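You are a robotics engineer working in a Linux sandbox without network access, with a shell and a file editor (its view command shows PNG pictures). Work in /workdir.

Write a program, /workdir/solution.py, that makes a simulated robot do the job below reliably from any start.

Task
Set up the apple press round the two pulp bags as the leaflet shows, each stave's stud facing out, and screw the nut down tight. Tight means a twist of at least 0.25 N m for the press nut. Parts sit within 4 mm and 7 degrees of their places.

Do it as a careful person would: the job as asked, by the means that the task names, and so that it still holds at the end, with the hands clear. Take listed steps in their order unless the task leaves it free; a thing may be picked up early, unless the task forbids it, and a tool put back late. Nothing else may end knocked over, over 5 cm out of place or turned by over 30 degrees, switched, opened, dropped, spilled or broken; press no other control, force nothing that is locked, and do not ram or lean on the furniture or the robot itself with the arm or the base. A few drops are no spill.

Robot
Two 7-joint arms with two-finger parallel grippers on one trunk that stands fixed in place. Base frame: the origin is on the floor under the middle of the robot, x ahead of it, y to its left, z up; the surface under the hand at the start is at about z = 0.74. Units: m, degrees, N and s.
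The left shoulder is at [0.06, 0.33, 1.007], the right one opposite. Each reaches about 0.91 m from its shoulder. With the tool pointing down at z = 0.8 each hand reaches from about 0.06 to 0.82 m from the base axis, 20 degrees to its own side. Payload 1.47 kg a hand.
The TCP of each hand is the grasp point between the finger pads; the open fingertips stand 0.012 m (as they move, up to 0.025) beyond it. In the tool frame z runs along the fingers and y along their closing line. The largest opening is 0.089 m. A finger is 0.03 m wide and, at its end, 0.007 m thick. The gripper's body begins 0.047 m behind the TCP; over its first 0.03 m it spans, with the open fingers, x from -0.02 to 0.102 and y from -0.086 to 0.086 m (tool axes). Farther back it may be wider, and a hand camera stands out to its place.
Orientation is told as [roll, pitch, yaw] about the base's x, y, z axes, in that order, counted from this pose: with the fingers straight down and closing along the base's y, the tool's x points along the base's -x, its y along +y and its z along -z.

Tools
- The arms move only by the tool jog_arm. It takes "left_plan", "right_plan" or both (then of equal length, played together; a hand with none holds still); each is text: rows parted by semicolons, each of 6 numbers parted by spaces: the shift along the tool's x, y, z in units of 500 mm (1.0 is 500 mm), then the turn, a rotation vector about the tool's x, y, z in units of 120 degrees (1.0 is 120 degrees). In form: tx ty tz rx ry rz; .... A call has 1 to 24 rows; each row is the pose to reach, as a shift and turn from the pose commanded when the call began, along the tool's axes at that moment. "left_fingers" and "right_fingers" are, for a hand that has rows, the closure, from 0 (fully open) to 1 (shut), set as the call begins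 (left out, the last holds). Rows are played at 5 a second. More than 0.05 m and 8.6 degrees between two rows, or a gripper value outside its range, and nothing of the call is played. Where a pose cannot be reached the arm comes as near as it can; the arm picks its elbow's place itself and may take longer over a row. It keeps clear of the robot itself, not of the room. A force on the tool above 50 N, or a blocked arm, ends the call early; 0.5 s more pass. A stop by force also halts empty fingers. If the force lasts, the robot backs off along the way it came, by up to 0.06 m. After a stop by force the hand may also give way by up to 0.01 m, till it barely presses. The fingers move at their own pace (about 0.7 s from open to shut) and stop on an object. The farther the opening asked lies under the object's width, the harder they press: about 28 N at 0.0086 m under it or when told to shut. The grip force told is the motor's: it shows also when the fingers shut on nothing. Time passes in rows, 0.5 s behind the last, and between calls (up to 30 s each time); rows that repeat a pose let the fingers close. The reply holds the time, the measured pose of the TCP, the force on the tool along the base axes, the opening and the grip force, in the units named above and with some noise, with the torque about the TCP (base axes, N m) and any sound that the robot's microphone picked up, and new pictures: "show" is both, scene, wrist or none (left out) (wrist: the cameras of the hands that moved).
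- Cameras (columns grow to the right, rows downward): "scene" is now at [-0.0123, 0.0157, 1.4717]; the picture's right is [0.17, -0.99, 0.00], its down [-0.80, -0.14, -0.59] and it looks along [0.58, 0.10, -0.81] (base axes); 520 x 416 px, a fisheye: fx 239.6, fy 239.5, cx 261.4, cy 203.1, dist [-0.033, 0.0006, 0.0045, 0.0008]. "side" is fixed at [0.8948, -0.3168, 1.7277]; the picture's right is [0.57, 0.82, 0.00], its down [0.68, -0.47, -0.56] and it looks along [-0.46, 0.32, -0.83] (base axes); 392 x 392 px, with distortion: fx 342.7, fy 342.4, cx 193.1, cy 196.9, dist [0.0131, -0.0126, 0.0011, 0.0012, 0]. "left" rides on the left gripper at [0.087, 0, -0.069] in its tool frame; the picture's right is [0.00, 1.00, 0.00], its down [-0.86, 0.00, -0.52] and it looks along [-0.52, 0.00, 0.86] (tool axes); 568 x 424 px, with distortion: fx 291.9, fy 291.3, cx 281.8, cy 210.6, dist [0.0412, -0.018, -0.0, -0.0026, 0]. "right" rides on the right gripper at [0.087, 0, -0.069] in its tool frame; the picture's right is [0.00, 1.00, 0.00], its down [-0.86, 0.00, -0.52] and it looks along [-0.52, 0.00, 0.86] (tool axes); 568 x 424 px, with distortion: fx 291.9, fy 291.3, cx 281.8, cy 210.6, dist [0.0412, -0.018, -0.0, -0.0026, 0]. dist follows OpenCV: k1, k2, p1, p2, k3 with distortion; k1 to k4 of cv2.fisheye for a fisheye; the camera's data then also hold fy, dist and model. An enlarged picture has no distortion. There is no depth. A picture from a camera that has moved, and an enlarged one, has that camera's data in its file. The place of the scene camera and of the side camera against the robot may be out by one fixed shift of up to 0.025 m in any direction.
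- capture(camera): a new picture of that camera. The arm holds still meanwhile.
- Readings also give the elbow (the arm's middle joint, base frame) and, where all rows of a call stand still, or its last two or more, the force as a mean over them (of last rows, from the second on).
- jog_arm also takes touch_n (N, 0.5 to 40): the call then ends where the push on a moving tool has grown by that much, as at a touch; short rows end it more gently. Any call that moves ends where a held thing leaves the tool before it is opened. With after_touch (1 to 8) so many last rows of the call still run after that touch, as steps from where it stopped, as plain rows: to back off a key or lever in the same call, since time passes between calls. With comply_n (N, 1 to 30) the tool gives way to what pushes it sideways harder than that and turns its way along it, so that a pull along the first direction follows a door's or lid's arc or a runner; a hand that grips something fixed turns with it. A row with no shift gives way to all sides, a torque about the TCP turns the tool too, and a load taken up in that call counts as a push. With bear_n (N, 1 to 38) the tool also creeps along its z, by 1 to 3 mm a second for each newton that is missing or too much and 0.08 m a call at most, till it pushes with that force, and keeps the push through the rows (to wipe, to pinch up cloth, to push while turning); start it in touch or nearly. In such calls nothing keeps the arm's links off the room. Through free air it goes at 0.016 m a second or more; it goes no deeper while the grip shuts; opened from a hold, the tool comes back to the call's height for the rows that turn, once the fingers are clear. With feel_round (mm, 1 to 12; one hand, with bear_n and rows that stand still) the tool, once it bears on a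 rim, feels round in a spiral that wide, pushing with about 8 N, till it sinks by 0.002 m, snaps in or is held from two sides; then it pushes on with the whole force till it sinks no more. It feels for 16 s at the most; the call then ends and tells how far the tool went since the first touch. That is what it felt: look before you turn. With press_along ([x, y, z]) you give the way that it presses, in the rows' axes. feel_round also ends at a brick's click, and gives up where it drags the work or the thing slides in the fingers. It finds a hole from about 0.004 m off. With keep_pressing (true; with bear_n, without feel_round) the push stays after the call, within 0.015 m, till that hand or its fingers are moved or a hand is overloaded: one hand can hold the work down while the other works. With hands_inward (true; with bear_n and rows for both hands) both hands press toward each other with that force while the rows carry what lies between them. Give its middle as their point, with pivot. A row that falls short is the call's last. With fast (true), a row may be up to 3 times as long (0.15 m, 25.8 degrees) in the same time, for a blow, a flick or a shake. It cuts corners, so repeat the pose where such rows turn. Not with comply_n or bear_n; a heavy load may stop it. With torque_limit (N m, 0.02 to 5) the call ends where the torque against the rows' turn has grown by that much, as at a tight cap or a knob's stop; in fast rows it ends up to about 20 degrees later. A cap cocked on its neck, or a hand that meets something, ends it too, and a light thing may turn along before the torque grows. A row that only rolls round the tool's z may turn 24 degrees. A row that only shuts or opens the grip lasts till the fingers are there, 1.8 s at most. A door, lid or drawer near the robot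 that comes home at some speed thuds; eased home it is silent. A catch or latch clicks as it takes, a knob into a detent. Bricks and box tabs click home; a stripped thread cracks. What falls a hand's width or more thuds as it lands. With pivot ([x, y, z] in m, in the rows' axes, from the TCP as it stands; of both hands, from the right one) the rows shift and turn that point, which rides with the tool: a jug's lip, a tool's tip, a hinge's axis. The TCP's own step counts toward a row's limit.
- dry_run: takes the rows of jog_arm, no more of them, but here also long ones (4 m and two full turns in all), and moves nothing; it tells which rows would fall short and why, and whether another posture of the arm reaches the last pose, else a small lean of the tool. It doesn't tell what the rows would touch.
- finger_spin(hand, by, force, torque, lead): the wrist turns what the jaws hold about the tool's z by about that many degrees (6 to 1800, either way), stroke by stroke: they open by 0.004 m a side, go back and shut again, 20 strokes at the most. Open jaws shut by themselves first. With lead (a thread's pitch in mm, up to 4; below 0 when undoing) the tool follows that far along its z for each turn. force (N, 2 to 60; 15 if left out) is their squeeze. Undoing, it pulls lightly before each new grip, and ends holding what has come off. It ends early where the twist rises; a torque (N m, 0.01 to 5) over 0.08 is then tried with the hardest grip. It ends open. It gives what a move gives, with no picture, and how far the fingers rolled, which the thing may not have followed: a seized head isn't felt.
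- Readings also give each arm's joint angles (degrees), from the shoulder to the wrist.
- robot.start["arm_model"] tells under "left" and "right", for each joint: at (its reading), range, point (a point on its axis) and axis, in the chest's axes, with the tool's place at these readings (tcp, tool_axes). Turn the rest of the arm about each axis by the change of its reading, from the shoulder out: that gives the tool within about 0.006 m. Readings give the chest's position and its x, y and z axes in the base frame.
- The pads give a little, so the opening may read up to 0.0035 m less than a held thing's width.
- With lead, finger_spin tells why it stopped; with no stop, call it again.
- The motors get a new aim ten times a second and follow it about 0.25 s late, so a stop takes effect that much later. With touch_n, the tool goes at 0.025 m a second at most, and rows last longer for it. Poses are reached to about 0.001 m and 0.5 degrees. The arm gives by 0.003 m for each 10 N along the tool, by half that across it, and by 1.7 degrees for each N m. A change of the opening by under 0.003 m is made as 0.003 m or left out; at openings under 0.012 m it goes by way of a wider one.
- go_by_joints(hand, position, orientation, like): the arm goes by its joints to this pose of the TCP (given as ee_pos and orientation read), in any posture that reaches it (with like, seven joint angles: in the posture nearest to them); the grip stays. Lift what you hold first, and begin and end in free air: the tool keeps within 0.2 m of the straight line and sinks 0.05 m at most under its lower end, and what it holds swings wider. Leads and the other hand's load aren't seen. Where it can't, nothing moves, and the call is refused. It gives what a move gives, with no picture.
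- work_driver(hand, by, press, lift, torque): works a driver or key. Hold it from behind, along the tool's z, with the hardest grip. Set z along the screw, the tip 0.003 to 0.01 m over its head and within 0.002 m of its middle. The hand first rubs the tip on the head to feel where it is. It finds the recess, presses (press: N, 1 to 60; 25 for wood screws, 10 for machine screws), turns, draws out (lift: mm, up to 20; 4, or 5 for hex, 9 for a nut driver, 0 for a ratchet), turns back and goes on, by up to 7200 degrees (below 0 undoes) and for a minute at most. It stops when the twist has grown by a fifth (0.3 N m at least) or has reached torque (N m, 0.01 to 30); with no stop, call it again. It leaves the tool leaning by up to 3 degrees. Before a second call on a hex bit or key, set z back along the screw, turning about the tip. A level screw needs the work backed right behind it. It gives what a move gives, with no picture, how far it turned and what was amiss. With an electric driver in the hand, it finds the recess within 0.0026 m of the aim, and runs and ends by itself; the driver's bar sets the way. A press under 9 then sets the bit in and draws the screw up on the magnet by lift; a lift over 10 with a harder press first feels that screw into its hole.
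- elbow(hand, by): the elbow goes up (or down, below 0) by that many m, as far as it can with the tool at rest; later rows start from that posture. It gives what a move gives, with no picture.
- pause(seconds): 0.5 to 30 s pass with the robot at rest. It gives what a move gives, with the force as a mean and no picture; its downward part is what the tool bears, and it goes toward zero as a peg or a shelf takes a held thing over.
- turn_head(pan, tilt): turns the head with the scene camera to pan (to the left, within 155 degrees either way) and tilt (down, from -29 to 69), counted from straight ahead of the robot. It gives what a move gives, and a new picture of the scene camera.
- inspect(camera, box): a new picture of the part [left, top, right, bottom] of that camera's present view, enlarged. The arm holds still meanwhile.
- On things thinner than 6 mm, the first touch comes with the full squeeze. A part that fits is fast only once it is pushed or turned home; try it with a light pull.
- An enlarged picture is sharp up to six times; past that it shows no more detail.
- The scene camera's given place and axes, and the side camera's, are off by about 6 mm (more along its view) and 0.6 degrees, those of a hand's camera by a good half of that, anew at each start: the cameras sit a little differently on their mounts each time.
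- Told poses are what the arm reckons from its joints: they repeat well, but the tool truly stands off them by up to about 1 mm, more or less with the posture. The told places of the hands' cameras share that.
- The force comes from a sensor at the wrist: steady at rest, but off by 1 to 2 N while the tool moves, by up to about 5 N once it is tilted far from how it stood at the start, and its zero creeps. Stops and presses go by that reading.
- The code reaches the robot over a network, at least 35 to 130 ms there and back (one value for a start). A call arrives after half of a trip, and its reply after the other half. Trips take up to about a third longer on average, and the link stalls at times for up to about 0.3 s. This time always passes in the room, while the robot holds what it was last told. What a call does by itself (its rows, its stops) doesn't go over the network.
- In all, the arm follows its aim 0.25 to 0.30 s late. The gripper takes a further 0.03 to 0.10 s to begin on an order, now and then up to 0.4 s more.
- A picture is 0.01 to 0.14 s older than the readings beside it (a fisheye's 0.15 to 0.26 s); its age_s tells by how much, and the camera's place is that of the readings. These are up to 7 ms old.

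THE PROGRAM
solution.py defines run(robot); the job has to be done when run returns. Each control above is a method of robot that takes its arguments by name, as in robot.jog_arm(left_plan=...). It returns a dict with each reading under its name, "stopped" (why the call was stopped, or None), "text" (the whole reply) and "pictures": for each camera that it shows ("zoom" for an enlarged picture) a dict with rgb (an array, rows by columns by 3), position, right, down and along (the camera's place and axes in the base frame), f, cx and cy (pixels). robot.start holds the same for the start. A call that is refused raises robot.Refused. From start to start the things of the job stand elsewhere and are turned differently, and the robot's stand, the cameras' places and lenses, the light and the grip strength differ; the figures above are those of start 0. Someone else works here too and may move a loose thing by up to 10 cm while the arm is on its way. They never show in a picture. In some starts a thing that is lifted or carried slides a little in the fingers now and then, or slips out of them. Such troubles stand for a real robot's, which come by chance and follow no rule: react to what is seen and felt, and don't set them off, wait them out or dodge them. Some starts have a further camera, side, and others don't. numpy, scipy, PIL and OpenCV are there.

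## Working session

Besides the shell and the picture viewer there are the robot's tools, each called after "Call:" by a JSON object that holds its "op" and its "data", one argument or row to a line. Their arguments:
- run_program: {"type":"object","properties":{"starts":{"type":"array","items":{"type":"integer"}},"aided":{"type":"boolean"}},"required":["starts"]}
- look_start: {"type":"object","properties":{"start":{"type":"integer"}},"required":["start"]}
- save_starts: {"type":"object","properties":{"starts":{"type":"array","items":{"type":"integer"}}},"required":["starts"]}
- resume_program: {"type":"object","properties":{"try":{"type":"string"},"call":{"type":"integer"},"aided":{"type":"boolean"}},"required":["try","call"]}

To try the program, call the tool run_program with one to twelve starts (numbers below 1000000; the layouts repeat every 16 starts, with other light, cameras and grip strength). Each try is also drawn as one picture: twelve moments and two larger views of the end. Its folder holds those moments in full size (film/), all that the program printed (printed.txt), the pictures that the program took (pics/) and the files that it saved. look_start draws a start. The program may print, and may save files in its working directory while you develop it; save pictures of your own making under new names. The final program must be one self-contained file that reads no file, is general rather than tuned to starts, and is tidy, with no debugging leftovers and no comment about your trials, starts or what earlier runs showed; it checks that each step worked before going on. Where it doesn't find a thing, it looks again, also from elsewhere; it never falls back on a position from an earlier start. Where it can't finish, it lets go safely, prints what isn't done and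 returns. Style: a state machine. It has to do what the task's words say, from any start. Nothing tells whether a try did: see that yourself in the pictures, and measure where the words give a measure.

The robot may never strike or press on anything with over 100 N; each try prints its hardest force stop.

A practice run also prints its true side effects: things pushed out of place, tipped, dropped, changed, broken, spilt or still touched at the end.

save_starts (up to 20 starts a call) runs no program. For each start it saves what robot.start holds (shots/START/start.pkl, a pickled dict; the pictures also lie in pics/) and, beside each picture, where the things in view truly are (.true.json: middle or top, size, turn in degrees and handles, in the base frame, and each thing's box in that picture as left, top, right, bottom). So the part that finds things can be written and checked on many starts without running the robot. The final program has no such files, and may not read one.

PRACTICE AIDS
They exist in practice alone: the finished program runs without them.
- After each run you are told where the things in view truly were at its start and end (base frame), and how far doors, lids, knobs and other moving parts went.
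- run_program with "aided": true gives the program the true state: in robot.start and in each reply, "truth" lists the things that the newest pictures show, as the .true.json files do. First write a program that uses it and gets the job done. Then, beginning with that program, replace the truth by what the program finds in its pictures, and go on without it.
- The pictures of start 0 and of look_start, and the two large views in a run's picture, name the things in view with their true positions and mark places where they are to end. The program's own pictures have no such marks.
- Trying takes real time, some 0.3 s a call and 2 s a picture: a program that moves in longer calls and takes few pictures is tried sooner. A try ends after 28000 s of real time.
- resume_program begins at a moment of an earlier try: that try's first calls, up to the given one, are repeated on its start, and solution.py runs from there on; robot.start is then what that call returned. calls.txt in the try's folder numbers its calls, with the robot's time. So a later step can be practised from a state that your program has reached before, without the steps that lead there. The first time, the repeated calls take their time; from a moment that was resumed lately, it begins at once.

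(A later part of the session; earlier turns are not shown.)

```bash
cd /workdir && cat src/i_job.py
```

```text
# ---------------------------------------------------------------- the job

# Where the left camera looks from and at, counted from the press, and how it is turned; the right one mirrors it.
CLOSE_STATIONS = [((-0.03, 0.10, 0.33), 180), ((0.02, 0.06, 0.36), 70), ((-0.16, -0.04, 0.31), 220)]
WIDE_STATIONS = [((-0.15, 0.12, 0.43), (-0.18, 0.12, 0)), ((-0.04, 0.30, 0.43), (-0.06, 0.30, 0)),
                 ((0.12, 0.16, 0.43), (0.05, 0.18, 0)), ((0.02, 0.24, 0.43), (0.18, 0.16, 0)),
                 ((0.10, 0.50, 0.43), (0.08, 0.42, 0)), ((-0.15, 0.50, 0.43), (-0.18, 0.43, 0))]
SETBACKS_IN_A_ROW = 14
HOOP_WEIGHT, STAVE_SPREAD = 2.6, 1.7 * MM
TIGHT, MOST_STROKES, NUT_CLEARANCE = 0.45, 24, 72 * MM
SNUG, NUT_GRIP, NUT_DOWN = 0.25, (0, 0, 223 * MM), 196 * MM


class State(enum.Enum):
    """Each state is run by the job's method of that name, which gives the next one."""

    FIND_PRESS = enum.auto()
    CALIBRATE = enum.auto()
    SURVEY = enum.auto()
    RELOCATE = enum.auto()
    CHOOSE = enum.auto()
    LOOK = enum.auto()
    PICK = enum.auto()
    DRAG = enum.auto()
    CARRY = enum.auto()
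    INSPECT = enum.auto()
    HAND_OVER = enum.auto()
    LINE_UP = enum.auto()
    SEAT = enum.auto()
    VERIFY = enum.auto()
    SET_DOWN = enum.auto()
    SCREW = enum.auto()
    REGRIP = enum.auto()
    TIGHTEN = enum.auto()
    CHECK_NUT = enum.auto()
    RECOVER = enum.auto()
    FINISH = enum.auto()
    DONE = enum.auto()


class Job:
    """The state machine. A state that fails raises a Setback, which leads to RECOVER."""

    def __init__(self, robot):
        self.bench = Bench()
        self.arms = left, right = Arm(robot, 'left', self.bench), Arm(robot, 'right', self.bench)
        left.other, right.other = right, left
        self.planner = Planner(self.bench, self.arms)
        self.seats, self.plan, self.unsure_spot, self.doubted = [], None, None, None
        self.setbacks = self.surveys = self.parts_seen = self.strokes = self.idle_twist = 0
        self.calibrated = self.relocated = self.tight = False

    def run(self, state=State.FIND_PRESS):
        while state is not State.DONE:
            try:
                state = getattr(self, state.name.lower())()
            except Setback as setback:
                print(f'{state.name}: {setback}')
                self.setbacks += 1
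                state = State.RECOVER if self.setbacks <= SETBACKS_IN_A_ROW else State.FINISH

    @property
    def holder(self):
        return next((arm for arm in self.arms if arm.held), None)

    def open_steps(self):
        """The leaflet's steps that are still to do, each with the seats that are left."""
        filled = [(part.kind, part.seat) for part in self.bench.parts]
        steps = [(kind, [seat for seat in seats if (kind, seat) not in filled]) for kind, seats in STEPS]
        return [(kind, seats) for kind, seats in steps if seats]

    def park(self):
        """Sends both arms home, beginning with one that has a way."""
        with contextlib.suppress(Setback):
            self.arms[0].go_home()
        for arm in self.arms[::-1]:
            arm.go_home()

    def sidestep(self):
        """A shift of the cameras that differs from each look round to the next."""
        self.surveys += 1
        return turn(Z, 137 * self.surveys)[:3, :3] @ [0.06, 0, -0.03] * (self.surveys > 2)

    def press_views(self, arm, aside=0):
        middle, mirror = self.bench.press.pose[:3, 3], np.array([1, arm.sign, 1])
        arm.ready_to_look()
        return [arm.picture(middle + 0.07 * Z, 0.125) for eye, yaw in CLOSE_STATIONS
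                if arm.aim(middle + mirror * np.add(eye, aside), middle + 0.07 * Z, arm.sign * yaw)]

    def wide_views(self, arm, aside):
        middle, mirror = self.bench.press.pose[:3, 3], np.array([1, arm.sign, 1])
        return [arm.picture() for eye, target in WIDE_STATIONS
                if arm.aim(middle + mirror * (eye + aside), middle + mirror * (target + aside * [1, 1, 0]), 180)]

    def near_views(self, spot, aside):
        arm = self.arms[int(spot[1] < self.bench.press.pose[1, 3])]
        arm.ready_to_look()
        spot = np.array([*spot[:2], TABLE + 0.02])
        return [arm.picture() for offset in level(circle(0.11, 3, 180), 0.36)
                if arm.aim(spot + offset * [1, arm.sign, 1] + aside, spot, 180)]

    def search(self, views, middle, reach):
        self.bench.survey(views, middle[:2] - reach, middle[:2] + reach)

    # ------------------------------------------------------------ finding things

    def find_press(self):
        self.park()
        aside, views = self.sidestep(), []
        for arm in self.arms:
            arm.ready_to_look()
            if not arm.aim(aside + [0.40, arm.sign * 0.28, 1.2], aside * [2, 3, 0] + [0.52, arm.sign * 0.03, TABLE], 180):
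                raise Setback(f'the {arm.side} arm cannot look over the bench')
            views.append(arm.picture())
            arm.camera.learn_colours(views[-1:])
        self.bench.find_press(views)
        return State.CALIBRATE

    def calibrate(self):
        """Measures the press and the cameras' mounts from many sides, and finds all the other things."""
        middle, aside, close, wide = self.bench.press.pose[:3, 3], self.sidestep(), [], []
        for arm in self.arms[::-1]:
            close += self.press_views(arm, aside * [0.5, 0.5, -0.5])
            wide += self.wide_views(arm, aside)
        self.bench.press.pose, quality = calibrate(self.bench.press.pose, close + wide)
        if quality < 0.6:
            raise Setback('the pictures of the press base do not agree')
        for arm in self.arms:
            arm.camera.learn_colours([view for view in wide if view.camera is arm.camera])
        self.search(wide, middle + 0.03 * X, [0.38, 0.7])
        self.calibrated, self.parts_seen = True, len(self.bench.parts)
        return State.CHOOSE

    def survey(self):
        """Looks round the spot that is in doubt; over the whole bench if there is none or that doesn't help."""
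        spot, self.unsure_spot, aside = self.unsure_spot, None, self.sidestep()
        if spot is not None:
            self.search(self.near_views(spot, aside / 2), spot, 0.24)
            return State.SURVEY if len(self.bench.parts) < self.parts_seen else State.CHOOSE
        close, wide = [], []
        for arm in self.arms:
            close += self.press_views(arm)
            wide += self.wide_views(arm, aside)
        self.bench.find_press(close)
        self.search(wide, self.bench.press.pose[:3, 3] + 0.03 * X, [0.38, 0.7])
        self.parts_seen = len(self.bench.parts)
        return State.CHOOSE

    def relocate(self):
        """Finds the press again with the free hand's camera."""
        self.plan, self.relocated = None, True
        self.bench.find_press(self.press_views(self.holder.other))
        return State.CARRY

    # ------------------------------------------------------------ taking a part

    def choose(self):
        """Plans to take a part for the next step; else to draw one clear, or to lay aside what is next to one."""
        kind, self.seats = next(iter(self.open_steps()), (NUTS, []))
        parts = self.bench.strays()[:1] or (self.bench.loose(kind) if self.seats else self.bench.of(NUTS))
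        if parts and parts[0].kind is not kind:
            kind, self.seats = parts[0].kind, []
        if not parts:
            raise Setback(f'no {kind.name} is in sight')
        self.plan = self.planner.pick(parts, self.seats)[1] or self.planner.drag(parts, self.seats)[1]
        if not self.plan:
            self.plan, self.seats = self.planner.pick(self.bench.neighbours(parts), [])[1], []
        if not self.plan:
            raise Setback(f'no {kind.name} can be reached')
        return State.LOOK

    def look(self):
        """Measures the chosen part from above it."""
        arm, part, tool, posture, way, opening = self.plan[:6]
        arm.other.go_home()
        if arm.opening > opening + 3 * MM:
            arm.fingers(opening)
        arm.travel(way[:1], postures=[posture])
        before, view = part.pose, arm.picture(part.middle, part.shape.radius + 0.035)
        if not self.bench.refit(part, [view]):
            raise Setback(f'the {part.kind.name} is not where it was')
        distance, angle = apart(part.pose @ inverse(before) @ tool, tool)
        if distance > 12 * MM or angle > 12:
            return State.CHOOSE
        if isinstance(self.plan, Drag):
            return State.DRAG
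        found = self.planner.approach(arm, part, self.plan.grasp, arm.trace([tool], arm.joints))
        if not found:
            raise Setback(f'the {part.kind.name} has less room than it seemed')
        self.plan = found[1]
        return State.PICK

    def pick(self):
        arm, part, _, _, way, opening, grasp = self.plan
        if arm.ease_in(way, opening) > 2.5 * MM:
            raise Setback(f'the fingers met something on their way to the {part.kind.name}')
        self.bench.vacated.append(part.middle[:2])
        idle_twist = arm.moment[2]
        arm.grip(part, grasp.width)
        if part.seat is not None:
            self.idle_twist = idle_twist
            return State.SCREW
        arm.leave()
        return State.CARRY

    def drag(self):
        arm, part, tool, _, way, opening, by = self.plan
        arm.ease_in(way, opening)
        if not arm.feel(raised(tool, -0.01), 3, 2 * MM):
            raise Setback(f'the fingers found no {part.kind.name} to draw')
        arm.play([arm.tool, *line(arm.tool, shift(by) @ arm.tool, 5 * MM)], bear_n=6)
        part.pose = shift(by) @ part.pose
        arm.leave()
        self.unsure_spot, self.setbacks = part.middle, self.setbacks + 1
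        return State.SURVEY

    # ------------------------------------------------------------ bringing it to its seat

    def carry(self):
        """Decides how the part in hand gets to a seat."""
        arm, self.plan = self.holder, None
        part = arm.held
        if self.seats:
            self.plan = self.planner.seating(arm, part.kind, arm.hold, arm.width, self.seats, part)[1]
            if self.plan:
                return State.INSPECT if part.kind is STAVES and not part.stud_seen else State.LINE_UP
        if self.seats and part.kind is STAVES:
            self.plan = self.planner.hand_over(arm, self.seats)[1]
        return State.HAND_OVER if self.plan else State.SET_DOWN

    def check_stave(self, view):
        """Measures the stave in hand and looks for its stud; tells whether that is where it was taken to be."""
        arm = self.holder
        arm.measure_load(view)
        before = arm.held.pose
        find_stud(arm.held, [view], [arm.body], resting=False)
        arm.take(arm.held, arm.width)
        return apart(before, arm.held.pose)[1] < 90

    def inspect(self):
        """Shows the other camera the face of the stave that is likeliest to have the stud."""
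        arm, self.plan = self.holder, None
        stave, other = arm.held, arm.other
        other.go_home()
        spots = self.planner.meeting_spots(other)
        facing = [2 * (1 - unit(other.chain.points[1] + 0.3 * X - T[:3, 3]) @ T[:3, 0]) for T in spots]
        arm.travel([T @ inverse(arm.hold) for T in spots], facing + np.sin(np.arange(len(spots)) * self.setbacks))
        sights = unit([(1, y, z) for y in (0, 0.6, -0.6) for z in (0.6, 0, -0.6)]) @ stave.pose[:3, :3].T
        studs = place(inverse(arm.tool) @ stave.pose, [STUD, STUD * [1, 1, -1]])
        hidden = [arm.body[0].hides(place(inverse(arm.tool), stave.middle + 0.2 * sight), studs) @ [3, 0.5]
                  for sight in sights]
        other.look(stave.middle, sights, 0.2, np.array(hidden))
        self.check_stave(other.picture(stave.middle, 0.07))
        if not stave.stud_seen:
            raise Setback('the stud was not on the side that was looked at')
        return State.CARRY

    def hand_over(self):
        giver, stave, tool, posture, grasp, taker_posture = self.plan
        taker, opening = giver.other, grasp.width + 2 * PASSING_SLACK
        if not giver.is_at(tool):
            taker.go_home()
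            giver.travel([tool], postures=[posture])
        if abs(taker.opening - opening) > 0.03:
            taker.fingers(opening)
        stand_off = backed(stave.pose @ grasp.pose, STAND_OFF)
        taker.travel([stand_off], postures=[taker.trace([stand_off], taker_posture)])
        if not self.check_stave(taker.picture(stave.middle, 0.07)):
            return State.CARRY
        if not stave.stud_seen:
            return State.INSPECT
        tool = stave.pose @ grasp.pose
        if not can_pass(inverse(giver.hold), giver.width, grasp) or apart(backed(tool, STAND_OFF), stand_off)[0] > 0.02:
            raise Setback('the stave has slid in the fingers')
        if taker.ease_in([backed(tool, STAND_OFF / 2), tool], opening) > 2.5 * MM:
            raise Setback('the fingers met something on their way to the stave')
        taker.grip(stave, grasp.width)
        giver.fingers(giver.width + 2 * PASSING_SLACK)
        giver.move(backed(giver.tool, STAND_OFF))
        return State.CARRY

    def side_view(self, arm):
        """The other camera's view of the press and the load over it, shifted to show the press where it is."""
        other, target = arm.other, arm.held.middle - 0.04 * Z
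        sights = np.vstack([level(circle(1, 12, heading(arm.tool)), height) for height in (0.7, 1.2)])
        other.look(target, sights, 0.27, 4 * abs(sights @ arm.tool[:3, 0]) + 2 * (sights @ arm.tool[:3, 0] < -0.1))
        view = other.picture(target, 0.11)
        if (shown := self.bench.press_as_shown(view, [arm.body])) is not None:
            view.tool = self.bench.press.pose @ inverse(shown) @ view.tool
        return view

    def line_up(self):
        """Brings the part over its seat, and measures both in one picture."""
        arm, part, _, posture, _, _, T = self.plan
        kind = part.kind
        arm.other.go_home()
        over = self.bench.press.pose @ T @ shift(kind.entry) @ inverse(arm.hold)
        arm.travel([over], postures=[arm.trace([over], posture)])
        view = arm.picture((part.middle + place(self.bench.press.pose @ T, kind.shape.middle)) / 2,
                           max(kind.shape.radius + 0.04, 0.085))
        before, fit = part.pose, arm.measure_load(view)
        if (press := self.bench.press_as_shown(view)) is not None:
            self.bench.move_press(press)
        elif not self.relocated:
            return State.RELOCATE
        if kind is HOOPS:
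            arm.measure_load(view, self.side_view(arm))
        if kind is STAVES and part is not self.doubted and has_slid(before, fit, view):
            self.doubted, part.stud_seen = part, False
            return State.INSPECT
        tool = raised(self.bench.press.pose @ T @ inverse(arm.hold), kind.drop)
        if Mover(arm.width, self.bench.bodies(part)).room(tool, MM) < 0:
            raise Setback(f'the {kind.name} has slid too far in the fingers')
        return State.SEAT

    def lower(self, goal):
        """Lowers the part in hand by feel; tells whether it has come to rest."""
        arm = self.holder
        tool = goal @ inverse(arm.hold)
        if arm.held.kind is HOOPS:
            return not arm.feel(raised(tool, 3.5 * MM), 3, 3 * MM) and arm.settle(goal, HOOP_WEIGHT)
        if arm.held.kind is STAVES:
            # The studs reach only just under the hoop, so each stave is stood against its socket's outer wall.
            outer = shift(STAVE_SPREAD * goal[:3, 0]) @ tool
            return arm.feel(raised(outer, -5 * MM), 5, 4 * MM, [raised(tool, 9 * MM), raised(outer, 5 * MM)])
        return arm.feel(raised(tool, -5 * MM), 5, 4 * MM)

    def seat(self):
        """Lowers the part into its seat, feeling round for a hole where it stops short, and lets go of it."""
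        arm, part, _, _, opening, seat, T = self.plan
        kind, goal = part.kind, self.bench.press.pose @ T
        arm.move(raised(goal @ inverse(arm.hold), kind.entry[2]), speed=0.08)
        self.idle_twist, self.relocated = arm.moment[2], False
        at_rest = self.lower(goal)
        if kind in (STAVES, BRIDGES, WASHERS) and (part.pose - goal)[2, 3] > kind.leeway:
            arm.play([arm.tool] * 2, bear_n=8, feel_round=3)
            note('   round', mm(inverse(goal) @ part.pose), arm.force, arm.moment)
            if kind is STAVES and (part.pose - goal)[2, 3] < kind.leeway:
                at_rest = self.lower(part.pose)
        height = (part.pose - goal)[2, 3]
        if not at_rest or height > kind.leeway:
            arm.move(raised(arm.tool, kind.entry[2] - height), speed=0.08)
            part.stud_seen = False
            raise Setback(f'the {kind.name} stopped {height / MM:.0f} mm over its seat')
        part.seat = seat
        if kind is NUTS:
            return State.SCREW
        arm.release(opening)
        part.pose = goal
        arm.leave()
        return State.VERIFY

    def verify(self):
        """Checks that the part has stayed in its seat."""
        arm, part = self.plan[:2]
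        goal, views = part.pose, [arm.picture(part.middle, part.shape.radius + 0.02)]
        if not self.bench.is_seated(part, goal, views):
            for sight in level(circle(0.35, 2, 90), 1):
                arm.look(part.middle, [sight], 0.26)
                views.append(arm.picture(part.middle, part.shape.radius + 0.03))
            if not self.bench.is_seated(part, goal, views):
                part.seat = None
                raise Setback(f'the {part.kind.name} does not sit right')
        if part.kind is STAVES and stud_mark(goal, views, self.bench.bodies(part)) < BRASS:
            part.seat, part.stud_seen = None, False
            find_stud(part, views, self.bench.bodies(part))
            raise Setback('the stave does not have its stud out')
        self.plan, self.setbacks = None, 0
        return State.CHOOSE

    def set_down(self):
        """Lays the part in hand on a free spot."""
        arm = self.holder
        self.setbacks += 1
        self.plan = self.planner.clearing(arm, self.seats)[1]
        if not self.plan:
            raise Setback(f'there is no free spot for the {arm.held.kind.name}')
        _, part, tool, posture, opening = self.plan[:5]
        arm.other.go_home()
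        arm.travel([raised(tool, 0.03)], postures=[arm.trace([raised(tool, 0.03)], posture)])
        arm.feel(raised(tool, -0.02), 4)
        arm.release(opening)
        arm.leave()
        self.plan, self.unsure_spot = None, part.middle
        return State.SURVEY

    # ------------------------------------------------------------ screwing the nut down

    def screw(self):
        """Turns the nut by half a turn about the spindle; in small steps from where the twist rises."""
        arm, press, start = self.holder, self.bench.press.pose, self.holder.tool
        rows = [press @ turn(Z, -angle) @ inverse(press) @ start for angle in np.linspace(0, 180, 24)[1:]]
        if arm.play(rows, bear_n=3, torque_limit=SNUG) or arm.moment[2] - self.idle_twist > SNUG / 2:
            note('   snug', -heading(arm.tool @ inverse(start)), arm.tool[:3, 3] / MM, arm.force, arm.moment, arm.opening / MM)
            return State.TIGHTEN
        note('   stroke', (arm.held.pose[2, 3] - TABLE) / MM, arm.tool[:3, 3] / MM, arm.force, arm.moment, arm.opening / MM)
        self.bench.move_press(shift(*(arm.tool - rows[-1])[:2, 3] / 2, 0) @ press)
        return State.REGRIP

    def tighten(self):
        """Turns the nut on in small steps, reading the twist at rest."""
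        arm = self.holder
        for _ in range(12):
            twist = arm.wrench(arm.tool @ turn(Z, 6))[5] - self.idle_twist
            note('   creep', heading(arm.tool), arm.tool[:3, 3] / MM, arm.force, arm.moment, arm.opening / MM, twist)
            if twist > TIGHT:
                return State.CHECK_NUT
        return State.REGRIP

    def regrip(self):
        """Opens the fingers clear of the nut's wings, goes back by half a turn and takes it again."""
        arm, nut = self.holder, self.holder.held
        self.strokes += 1
        if self.strokes > MOST_STROKES:
            return State.FINISH
        arm.release(NUT_CLEARANCE)
        upright = frame(place(self.bench.press.pose, NUT_GRIP), arm.tool[:3, 1], -Z)
        arm.play([arm.tool @ inverse(T) for T in STROKE[1:]])
        arm.move(upright @ inverse(STROKE[-1]))
        self.idle_twist = arm.moment[2]
        arm.grip(nut, arm.width)
        return State.SCREW

    def check_nut(self):
        """Lets go of the nut, and sees whether it has come down on to the washer."""
        arm, nut = self.holder, self.holder.held
        arm.release(NUT_CLEARANCE)
        arm.leave()
        views = [arm.picture(nut.middle, 0.05)]
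        nut.pose = max((Fit(NUT, raised(nut.pose, by), views, spread(1, 1, 4, 1, 1, 10), blockers=self.bench.bodies(nut))
                        for by in (0, 5 * MM, 10 * MM)), key=lambda fit: fit.quality).pose
        note('   nut at', (nut.pose[2, 3] - TABLE) / MM, [round(f.quality, 2) for f in FITS[-3:]])
        if nut.pose[2, 3] > TABLE + NUT_DOWN:
            raise Setback('the nut is stiff before it is down')
        self.tight = True
        return State.FINISH

    # ------------------------------------------------------------ after a setback, and at the end

    def recover(self):
        """Gets both hands into free air, and goes on with what is held or with a fresh look."""
        if self.plan:
            self.planner.failed.append(self.plan.tool)
            self.plan, self.unsure_spot = None, self.plan.part.middle
        self.arms[0].call('pause', seconds=0.5)
        if self.holder and self.holder.held.seat is not None:
            self.holder.release(NUT_CLEARANCE)
        for arm in sorted(self.arms, key=lambda arm: arm.held is not None):
            arm.leave()
        if self.holder:
            self.unsure_spot = None
            return State.SET_DOWN if self.setbacks % 5 == 0 else State.CARRY
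        return State.SURVEY if self.calibrated else State.FIND_PRESS

    def finish(self):
        """Lets go of what is held, gets the hands clear, and tells what isn't done."""
        self.seats = []
        with contextlib.suppress(Setback):
            if self.holder and self.holder.held.seat is not None:
                self.holder.release(NUT_CLEARANCE)
            if self.holder:
                self.set_down()
        with contextlib.suppress(Setback):
            if arm := self.holder:
                arm.feel(raised(arm.tool, TABLE - arm.tool[2, 3]), 4)
                arm.release(arm.width + 0.01)
        for step in (*(arm.leave for arm in self.arms), self.park):
            with contextlib.suppress(Setback):
                step()
        left = [f'{len(seats)} x {kind.name} not set' for kind, seats in self.open_steps()]
        left += [] if self.tight else ['nut not tight']
        print('Not done: ' + ', '.join(left) + '.' if left else 'The press is set up and the nut is tight.')
        return State.DONE
```

```bash
cd /workdir && cat dev/mocks.sh; ls tmp/det*.pkl; sed -n 1,175p dev/mock.py; cat exp/hoop3.py
```

```text
#!/bin/bash
# mocks.sh n n ...: runs mock episodes two at a time in the background on a frozen copy of the sources
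cd /workdir; export OMP_NUM_THREADS=1
rm -rf tmp/frozen; cp -r src tmp/frozen; export SRC=/workdir/tmp/frozen
( printf '%s\n' "$@" | nice xargs -P 2 -I{} sh -c 'python3 dev/mock.py {} > "tmp/m$(echo {} | cut -d" " -f1).out" 2>&1' ) > /dev/null 2>&1 &
tmp/det16.pkl
tmp/det17.pkl
tmp/det18.pkl
tmp/det19.pkl
tmp/det20.pkl
tmp/det21.pkl
tmp/det22.pkl
tmp/det23.pkl
tmp/det24.pkl
tmp/det25.pkl
tmp/det26.pkl
tmp/det27.pkl
tmp/det28.pkl
tmp/det29.pkl
tmp/det30.pkl
tmp/det31.pkl
"""mock.py START [opts]: runs the program against a crude stand-in for the robot, built from my own models"""
import sys,os; sys.path.insert(0,'/workdir/dev')
exec(compile(open('/workdir/dev/lib.py').read(),'/workdir/dev/lib.py','exec'))
exec(compile(open('/workdir/dev/dev_run.py').read(),'/workdir/dev/dev_run.py','exec'))
KN={k.name:k for k in KINDS}; NM={'pulp bag':'bag','press hoop':'hoop','bridge block':'bridge','press':'press base'}
def world(s):
    lab=pickle.load(open('/workdir/tmp/lab.pkl','rb'))[s]; det=pickle.load(open(f'/workdir/tmp/det{s}.pkl','rb'))
    ps=[Part(KN[NM.get(n,n)],T) for n,T in lab]+[Part(KN[n],T) for n,T in det if n in('rack','tray','washer','nut')]
    P=ps[0].pose
    L=pickle.load(open('/workdir/tmp/leaf.pkl','rb'))[s]
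    if s in (17,22,27,31,24): L=on_table(P[0,3]+(.2 if s!=31 else .17),P[1,3],3)
    ps.append(Part(LEAFLETS,L))
    if not any(p.kind is WASHERS for p in ps): ps.append(Part(WASHERS,on_table(P[0,3]-.215,P[1,3]-.075,0)))
    return ps
def decal(o,z): return prism(o,z-1,z+.05)
COL={'press base':(150,45,40),'nut':(150,45,40),'leaflet':(225,225,220),'washer':(220,220,222),'tray':(215,215,210),'rack':(240,215,150),'bag':(238,208,135),'bridge':(240,218,160),'hoop':(55,55,58),'stave':(205,150,88),'half plate':(190,135,75)}
def planes_of(pieces): return [(p*MM,np.unique(ConvexHull(p*MM).equations.round(6)+0.,axis=0)) for p in pieces]
DRAW={k.name:[(a,b,COL[k.name]) for a,b in planes_of([p/MM for p in k.shape.pieces])] for k in KINDS}
DRAW['stave'][1]=(*DRAW['stave'][1][:2],(190,165,40)); DRAW['press base'][0]=(*DRAW['press base'][0][:2],(200,200,205))
for n,ps,c in (('press base',[decal(turned(rectangle(56.7,67.4,-15.3,15.3),a),52) for a in SOCKET_ANGLES],(70,20,18)),('press base',[box(-48,48,-6,6,36,44)],(175,60,50)),
    ('rack',[decal(rectangle(-5.5,5.5,y-19,y+19),28) for y in range(-96,97,48)],(170,125,70)),('bridge',[decal(circle(8,16),24)],(80,65,40)),('washer',[decal(circle(7.6,16),10)],(70,65,60)),('nut',[decal(circle(7.4,16),20.5)],(50,20,20))):
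    DRAW[n]+=[(a,b,c) for a,b in planes_of(ps)]
LIGHT=unit([.3,.45,1])
def render(things,C,f,c,size=(568,424)):
    u,v=np.meshgrid((np.arange(size[0])-c[0])/f,(np.arange(size[1])-c[1])/f); D=np.dstack([u,v,np.ones_like(u)]).astype(np.float32)
    dz=D@C[2,:3].astype(np.float32); Zb=np.where(dz<-1e-3,(TABLE-C[2,3])/np.minimum(dz,-1e-3),9).astype(np.float32)
    im=np.empty(D.shape,np.float32); im[:]=(128,104,84)
    for pieces,T in things:
        A=inverse(C)@T; shade=(T[:3,:3].T@LIGHT)
        for pts,pl,col in pieces:
            q=place(A,pts)
            if q[:,2].max()<.01: continue
            if q[:,2].min()<.01: x0,y0,x1,y1=0,0,*size
            else:
                p=q[:,:2]/q[:,2:]*f+c; x0,y0=np.maximum(p.min(0).astype(int),0); x1,y1=np.minimum(p.max(0).astype(int)+2,size)
            if x1<=x0 or y1<=y0: continue
            n=(pl[:,:3]@A[:3,:3].T); d=(pl[:,3]-n@A[:3,3]).astype(np.float32); n=n.astype(np.float32)
            R=D[y0:y1,x0:x1]; en=np.zeros(R.shape[:2],np.float32); lv=en+9; k=np.zeros(R.shape[:2],np.int16)
            for i in range(len(n)):
                r=R[...,0]*n[i,0]+R[...,1]*n[i,1]+n[i,2]
                with np.errstate(all='ignore'): t=-d[i]/r
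                if d[i]>0:
                    t=np.where(r<0,t,99); m=t>en; en=np.where(m,t,en); k[m]=i
                else: lv=np.minimum(lv,np.where(r>0,t,99))
            hit=(en<lv)&(en<Zb[y0:y1,x0:x1]+1e-5)&(en>0)
            Zb[y0:y1,x0:x1][hit]=en[hit]; im[y0:y1,x0:x1][hit]=(.82+.2*pl[:,:3]@shade)[k[hit],None]*np.array(col)
    return np.clip(cv2.GaussianBlur(im,(0,0),.6),0,255).astype(np.uint8)
@functools.cache
def hand_draw(w): return [(a,b,(25,25,25)) for a,b in planes_of(finger_pieces(w))]
FLOOR=Solids([prism(circle(102,24),29,36),*ring(99,102.3,36,54,24)]); FLOOR_NUT=Solids([prism(circle(7,12),30,203)])
class Mock:
    class Refused(Exception): pass
    def __init__(s,n,opts):
        s.start=pickle.load(open(f'/workdir/shots/{n%16}/start.pkl','rb')); s.parts=world(n); s.t=0; s.opts=opts; s.rng=np.random.default_rng(int(opts.get('seed',0)))
        s.ch={k:Chain(s.start,k) for k in('left','right')}; s.q={k:np.radians(s.start[k+'_joint angles']) for k in s.ch}
        s.T={k:tool_of(s.start,k) for k in s.ch}; s.w={k:FULL_OPENING for k in s.ch}; s.hold={k:None for k in s.ch}
        s.mount={k:Camera(s.start['pictures'][k],s.T[k]).mount for k in s.ch}; s.hits=0; s.spun=0
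    def reply(s,stopped=None,pics=None):
        r=dict(t=s.t,stopped=stopped,text='',pictures=pics or {})
        for k in s.ch:
            r.update({k+'_ee_pos':s.T[k][:3,3].copy(),k+'_orientation':Rotation.from_matrix((s.T[k]@DOWN)[:3,:3]).as_euler('xyz',degrees=True),k+'_joint angles':np.degrees(s.q[k]),k+'_opening':s.w[k],k+'_contact_force':np.zeros(3),k+'_moment':np.zeros(3),k+'_gripper_force':28.*bool(s.hold[k])})
            h=s.hold[k]
            if h and h[0].kind is HOOPS:
                F=-2.6*Z*np.clip((h[0].pose[2,3]-TABLE-.1215)/.001,0,1); r[k+'_contact_force']=F; r[k+'_moment']=np.cross(h[0].middle-s.T[k][:3,3],F)
            if h and h[0].kind is NUTS: r[k+'_moment']=Z*np.clip((s.spun-900)*.01,0,9)
        return r
    def room(s,k,T,spare=None):
        h=s.hold[k]; o='left' if k=='right' else 'right'
        th=[p for p in s.parts if not(h and p is h[0]) and p is not spare]
        r=Mover(s.w[k],[p.body for p in th]+[(gripper(whole_mm(s.w[o])),s.T[o])]).room(T,.002)
        if h:
            P=s.parts[0]; near=np.linalg.norm((T@h[1])[:2,3]-P.pose[:2,3])<.075
            r=min(r,gap(h[0].shape,T@h[1],[((FLOOR_NUT if h[0].kind is NUTS else FLOOR) if p is P and near else p.shape,p.pose) for p in th],min(.002,place(T@h[1],h[0].shape.corners)[:,2].min()-TABLE)))
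        return r
    def put(s,k,T):
        s.T[k]=T
        if s.hold[k]: s.hold[k][0].pose=T@s.hold[k][1]
    def fingers(s,k,w):
        if s.hold[k] and w<=s.w[k]: return
        s.hold[k]=None
        if w<s.w[k]:
            g=np.mgrid[-.014:.0141:.002,-s.w[k]/2:s.w[k]/2:.0005,fingertip(s.w[k])-.036:fingertip(s.w[k]):.002].reshape(3,-1).T
            for p in s.parts:
                if np.linalg.norm(p.middle-s.T[k][:3,3])>.15 or not p.kind.grasps: continue
                y=g[p.shape.distance(place(inverse(p.pose)@s.T[k],g))<0,1]
                if len(y) and np.ptp(y)>w:
                    p.pose=shift(-s.T[k][:3,1]*(y.max()+y.min())/2)@p.pose; w=np.ptp(y)+.0005; s.hold[k]=(p,inverse(s.T[k])@p.pose); break
        s.w[k]=w
    def jog_arm(s,**a):
        k='left' if 'left_plan' in a else 'right'; base=s.T[k]; rows=[np.array(r.split(),float) for r in a[k+'_plan'].split(';')]
        Ts=[base@twist(r*np.repeat([.5,np.radians(120)],3)) for r in rows]
        for A,B in zip([base]+Ts,Ts):
            d,an=apart(A,B); roll=abs(untwist(inverse(A)@B)[3:5]).max()<1e-3
            if d>.05 or an>(24 if roll else 8.6): raise s.Refused('row too long %.3f %.1f'%(d,an))
        if k+'_fingers' in a: s.fingers(k,(1-a[k+'_fingers'])*FULL_OPENING); s.t+=.4
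        drag=None
        if 'bear_n' in a and not s.hold[k]: drag=min(s.parts,key=lambda p:gap(gripper(0),base,[p.body],.01))
        s.t+=.5; r0=s.room(k,base,drag)
        for T in Ts:
            s.t+=.2; q,ok=s.ch[k].solve(T[None],s.q[k][None],8,.649)
            if not ok[0]: note('   MOCK fell short'); return s.reply()
            r=s.room(k,T,drag)
            if 'touch_n' in a and r<min(r0,0)-.0002:
                for U in line(s.T[k],T,.0004):
                    s.put(k,U)
                    if s.room(k,U)<min(r0,0)-.0002: break
                return s.reply('touch')
            if r<min(r0,0)-.0015: note('   MOCK COLLISION jog',r); s.hits+=1
            if drag: drag.pose=shift(T[:3,3]-s.T[k][:3,3])@drag.pose
            if s.hold[k] and s.hold[k][0].kind is NUTS and apart(s.T[k],T)[0]<.002: s.spun+=np.degrees(untwist(inverse(s.T[k])@T)[5])
            s.q[k]=q[0]; s.put(k,T)
            if s.spun>900+100*a.get('torque_limit',99): return s.reply('torque')
        return s.reply()
    def go_by_joints(s,hand,position,orientation,like):
        k=hand; T=pose(Rotation.from_euler('xyz',orientation,degrees=True).as_matrix(),position)@DOWN
        q,ok=s.ch[k].solve(T[None],np.radians(like)[None],8,.649)
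        if not ok[0]: raise s.Refused('out of reach')
        r=min(s.room(k,U) for U in s.ch[k].forward(np.linspace(s.q[k],q[0],25))[0])
        if r<0: note('   MOCK COLLISION swing',r); s.hits+=1
        s.t+=1.3+abs(q[0]-s.q[k]).max()*.6; s.q[k]=q[0]; s.put(k,T); return s.reply()
    def pause(s,seconds): s.t+=seconds; return s.reply()
    def shot(s,k,f,c):
        C=s.T[k]@s.mount[k]; th=[(DRAW[p.kind.name],p.pose) for p in s.parts]+[(hand_draw(whole_mm(s.w[j])),s.T[j]) for j in s.ch]
        pic=dict(rgb=render(th,C,f,c),f=f,cx=c[0],cy=c[1]); s.t+=.15
        if 'pics' in s.opts: cv2.imwrite('p%04d.jpg'%len(LOG),pic['rgb'][...,::-1])
        return pic
    def capture(s,camera): p=s.start['pictures'][camera]; return s.reply(pics={camera:s.shot(camera,p['f'],np.array([p['cx'],p['cy']]))})
    def inspect(s,camera,box):
        p=s.start['pictures'][camera]; z=568/(box[2]-box[0])
        return s.reply(pics={'zoom':s.shot(camera,p['f']*z,(np.array([p['cx'],p['cy']])+.5-box[:2])*z-.5)})
if __name__=='__main__':
    n=int(sys.argv[1]); opts=dict((a.split('=')+[1])[:2] for a in sys.argv[2:])
    d=f'/workdir/tmp/mock/{n}'; os.system(f'rm -rf {d}; mkdir -p {d}'); os.chdir(d)
    m=Mock(n,opts)
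    if 'prof' in opts:
        import cProfile,pstats; pr=cProfile.Profile(); pr.enable()
    job=run(m)
    if 'prof' in opts: pr.disable(); pstats.Stats(pr).sort_stats('cumtime').print_stats(45)
    P=m.parts[0].pose; err=[]
    for p in m.parts:
        if p.kind.seats:
            e=min((apart(P@T,p.pose) for g in p.kind.seats for T in g),key=lambda e:e[0]*1000+e[1]*(p.kind not in(NUTS,WASHERS)))
            if e[0]>.003 or e[1]>5 and p.kind not in(NUTS,WASHERS): err.append((p.kind.name,np.round(e,3)))
    print('MOCK',n,'t %.0f cpu %.0f'%(m.t,time.process_time()),'hits',m.hits,'bad',err,'states',{k:sum(s[1]==k for s in SNAPS) for k in('survey','drag','set_down','hand_over','recover')})


_look = Job.look


def _look2(self):
    for part in self.bench.parts:
        part.pose = twist(untwist(part.pose))
    return _look(self)


_settle = Arm.settle
MODE = 'gentle'


def _settle2(self, seat, weight):
    global note
    part, width = self.held, self.width
    for k in range(12):
        n0 = self.robot.n
        keep = note
        if k > 1: note = lambda *a: None
        done = _settle(self, seat, weight)
        note = keep
        note('REL', k, done, self.robot.n - n0, (part.pose - seat)[:3, 3] / MM, _truth(self))
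        self.held = None
        self.fingers(28 * MM)
        self.call('pause', seconds=3)
        note('     ', _truth(self))
        t = [x for x in self.robot.replies[self.robot.n][2]['truth'] if 'hoop' in x['name']][0]
        if t['centre'][2] < 0.86 or t['tilt'] > 3: break
        self.grip(part, width)
        self.move(raised(seat @ inverse(self.hold), 0.045), speed=0.05)
        view = self.picture(part.middle - 0.02 * Z, 0.14)
        self.measure_load(view)
        self.feel(raised(seat @ inverse(self.hold), 3.5 * MM), 3, 3 * MM)
    raise Setback('end')


Job.look, Arm.settle = _look2, _settle2
STOP_AFTER = lambda job, name: name == 'recover' and job.open_steps()[0][0] is HOOPS
```

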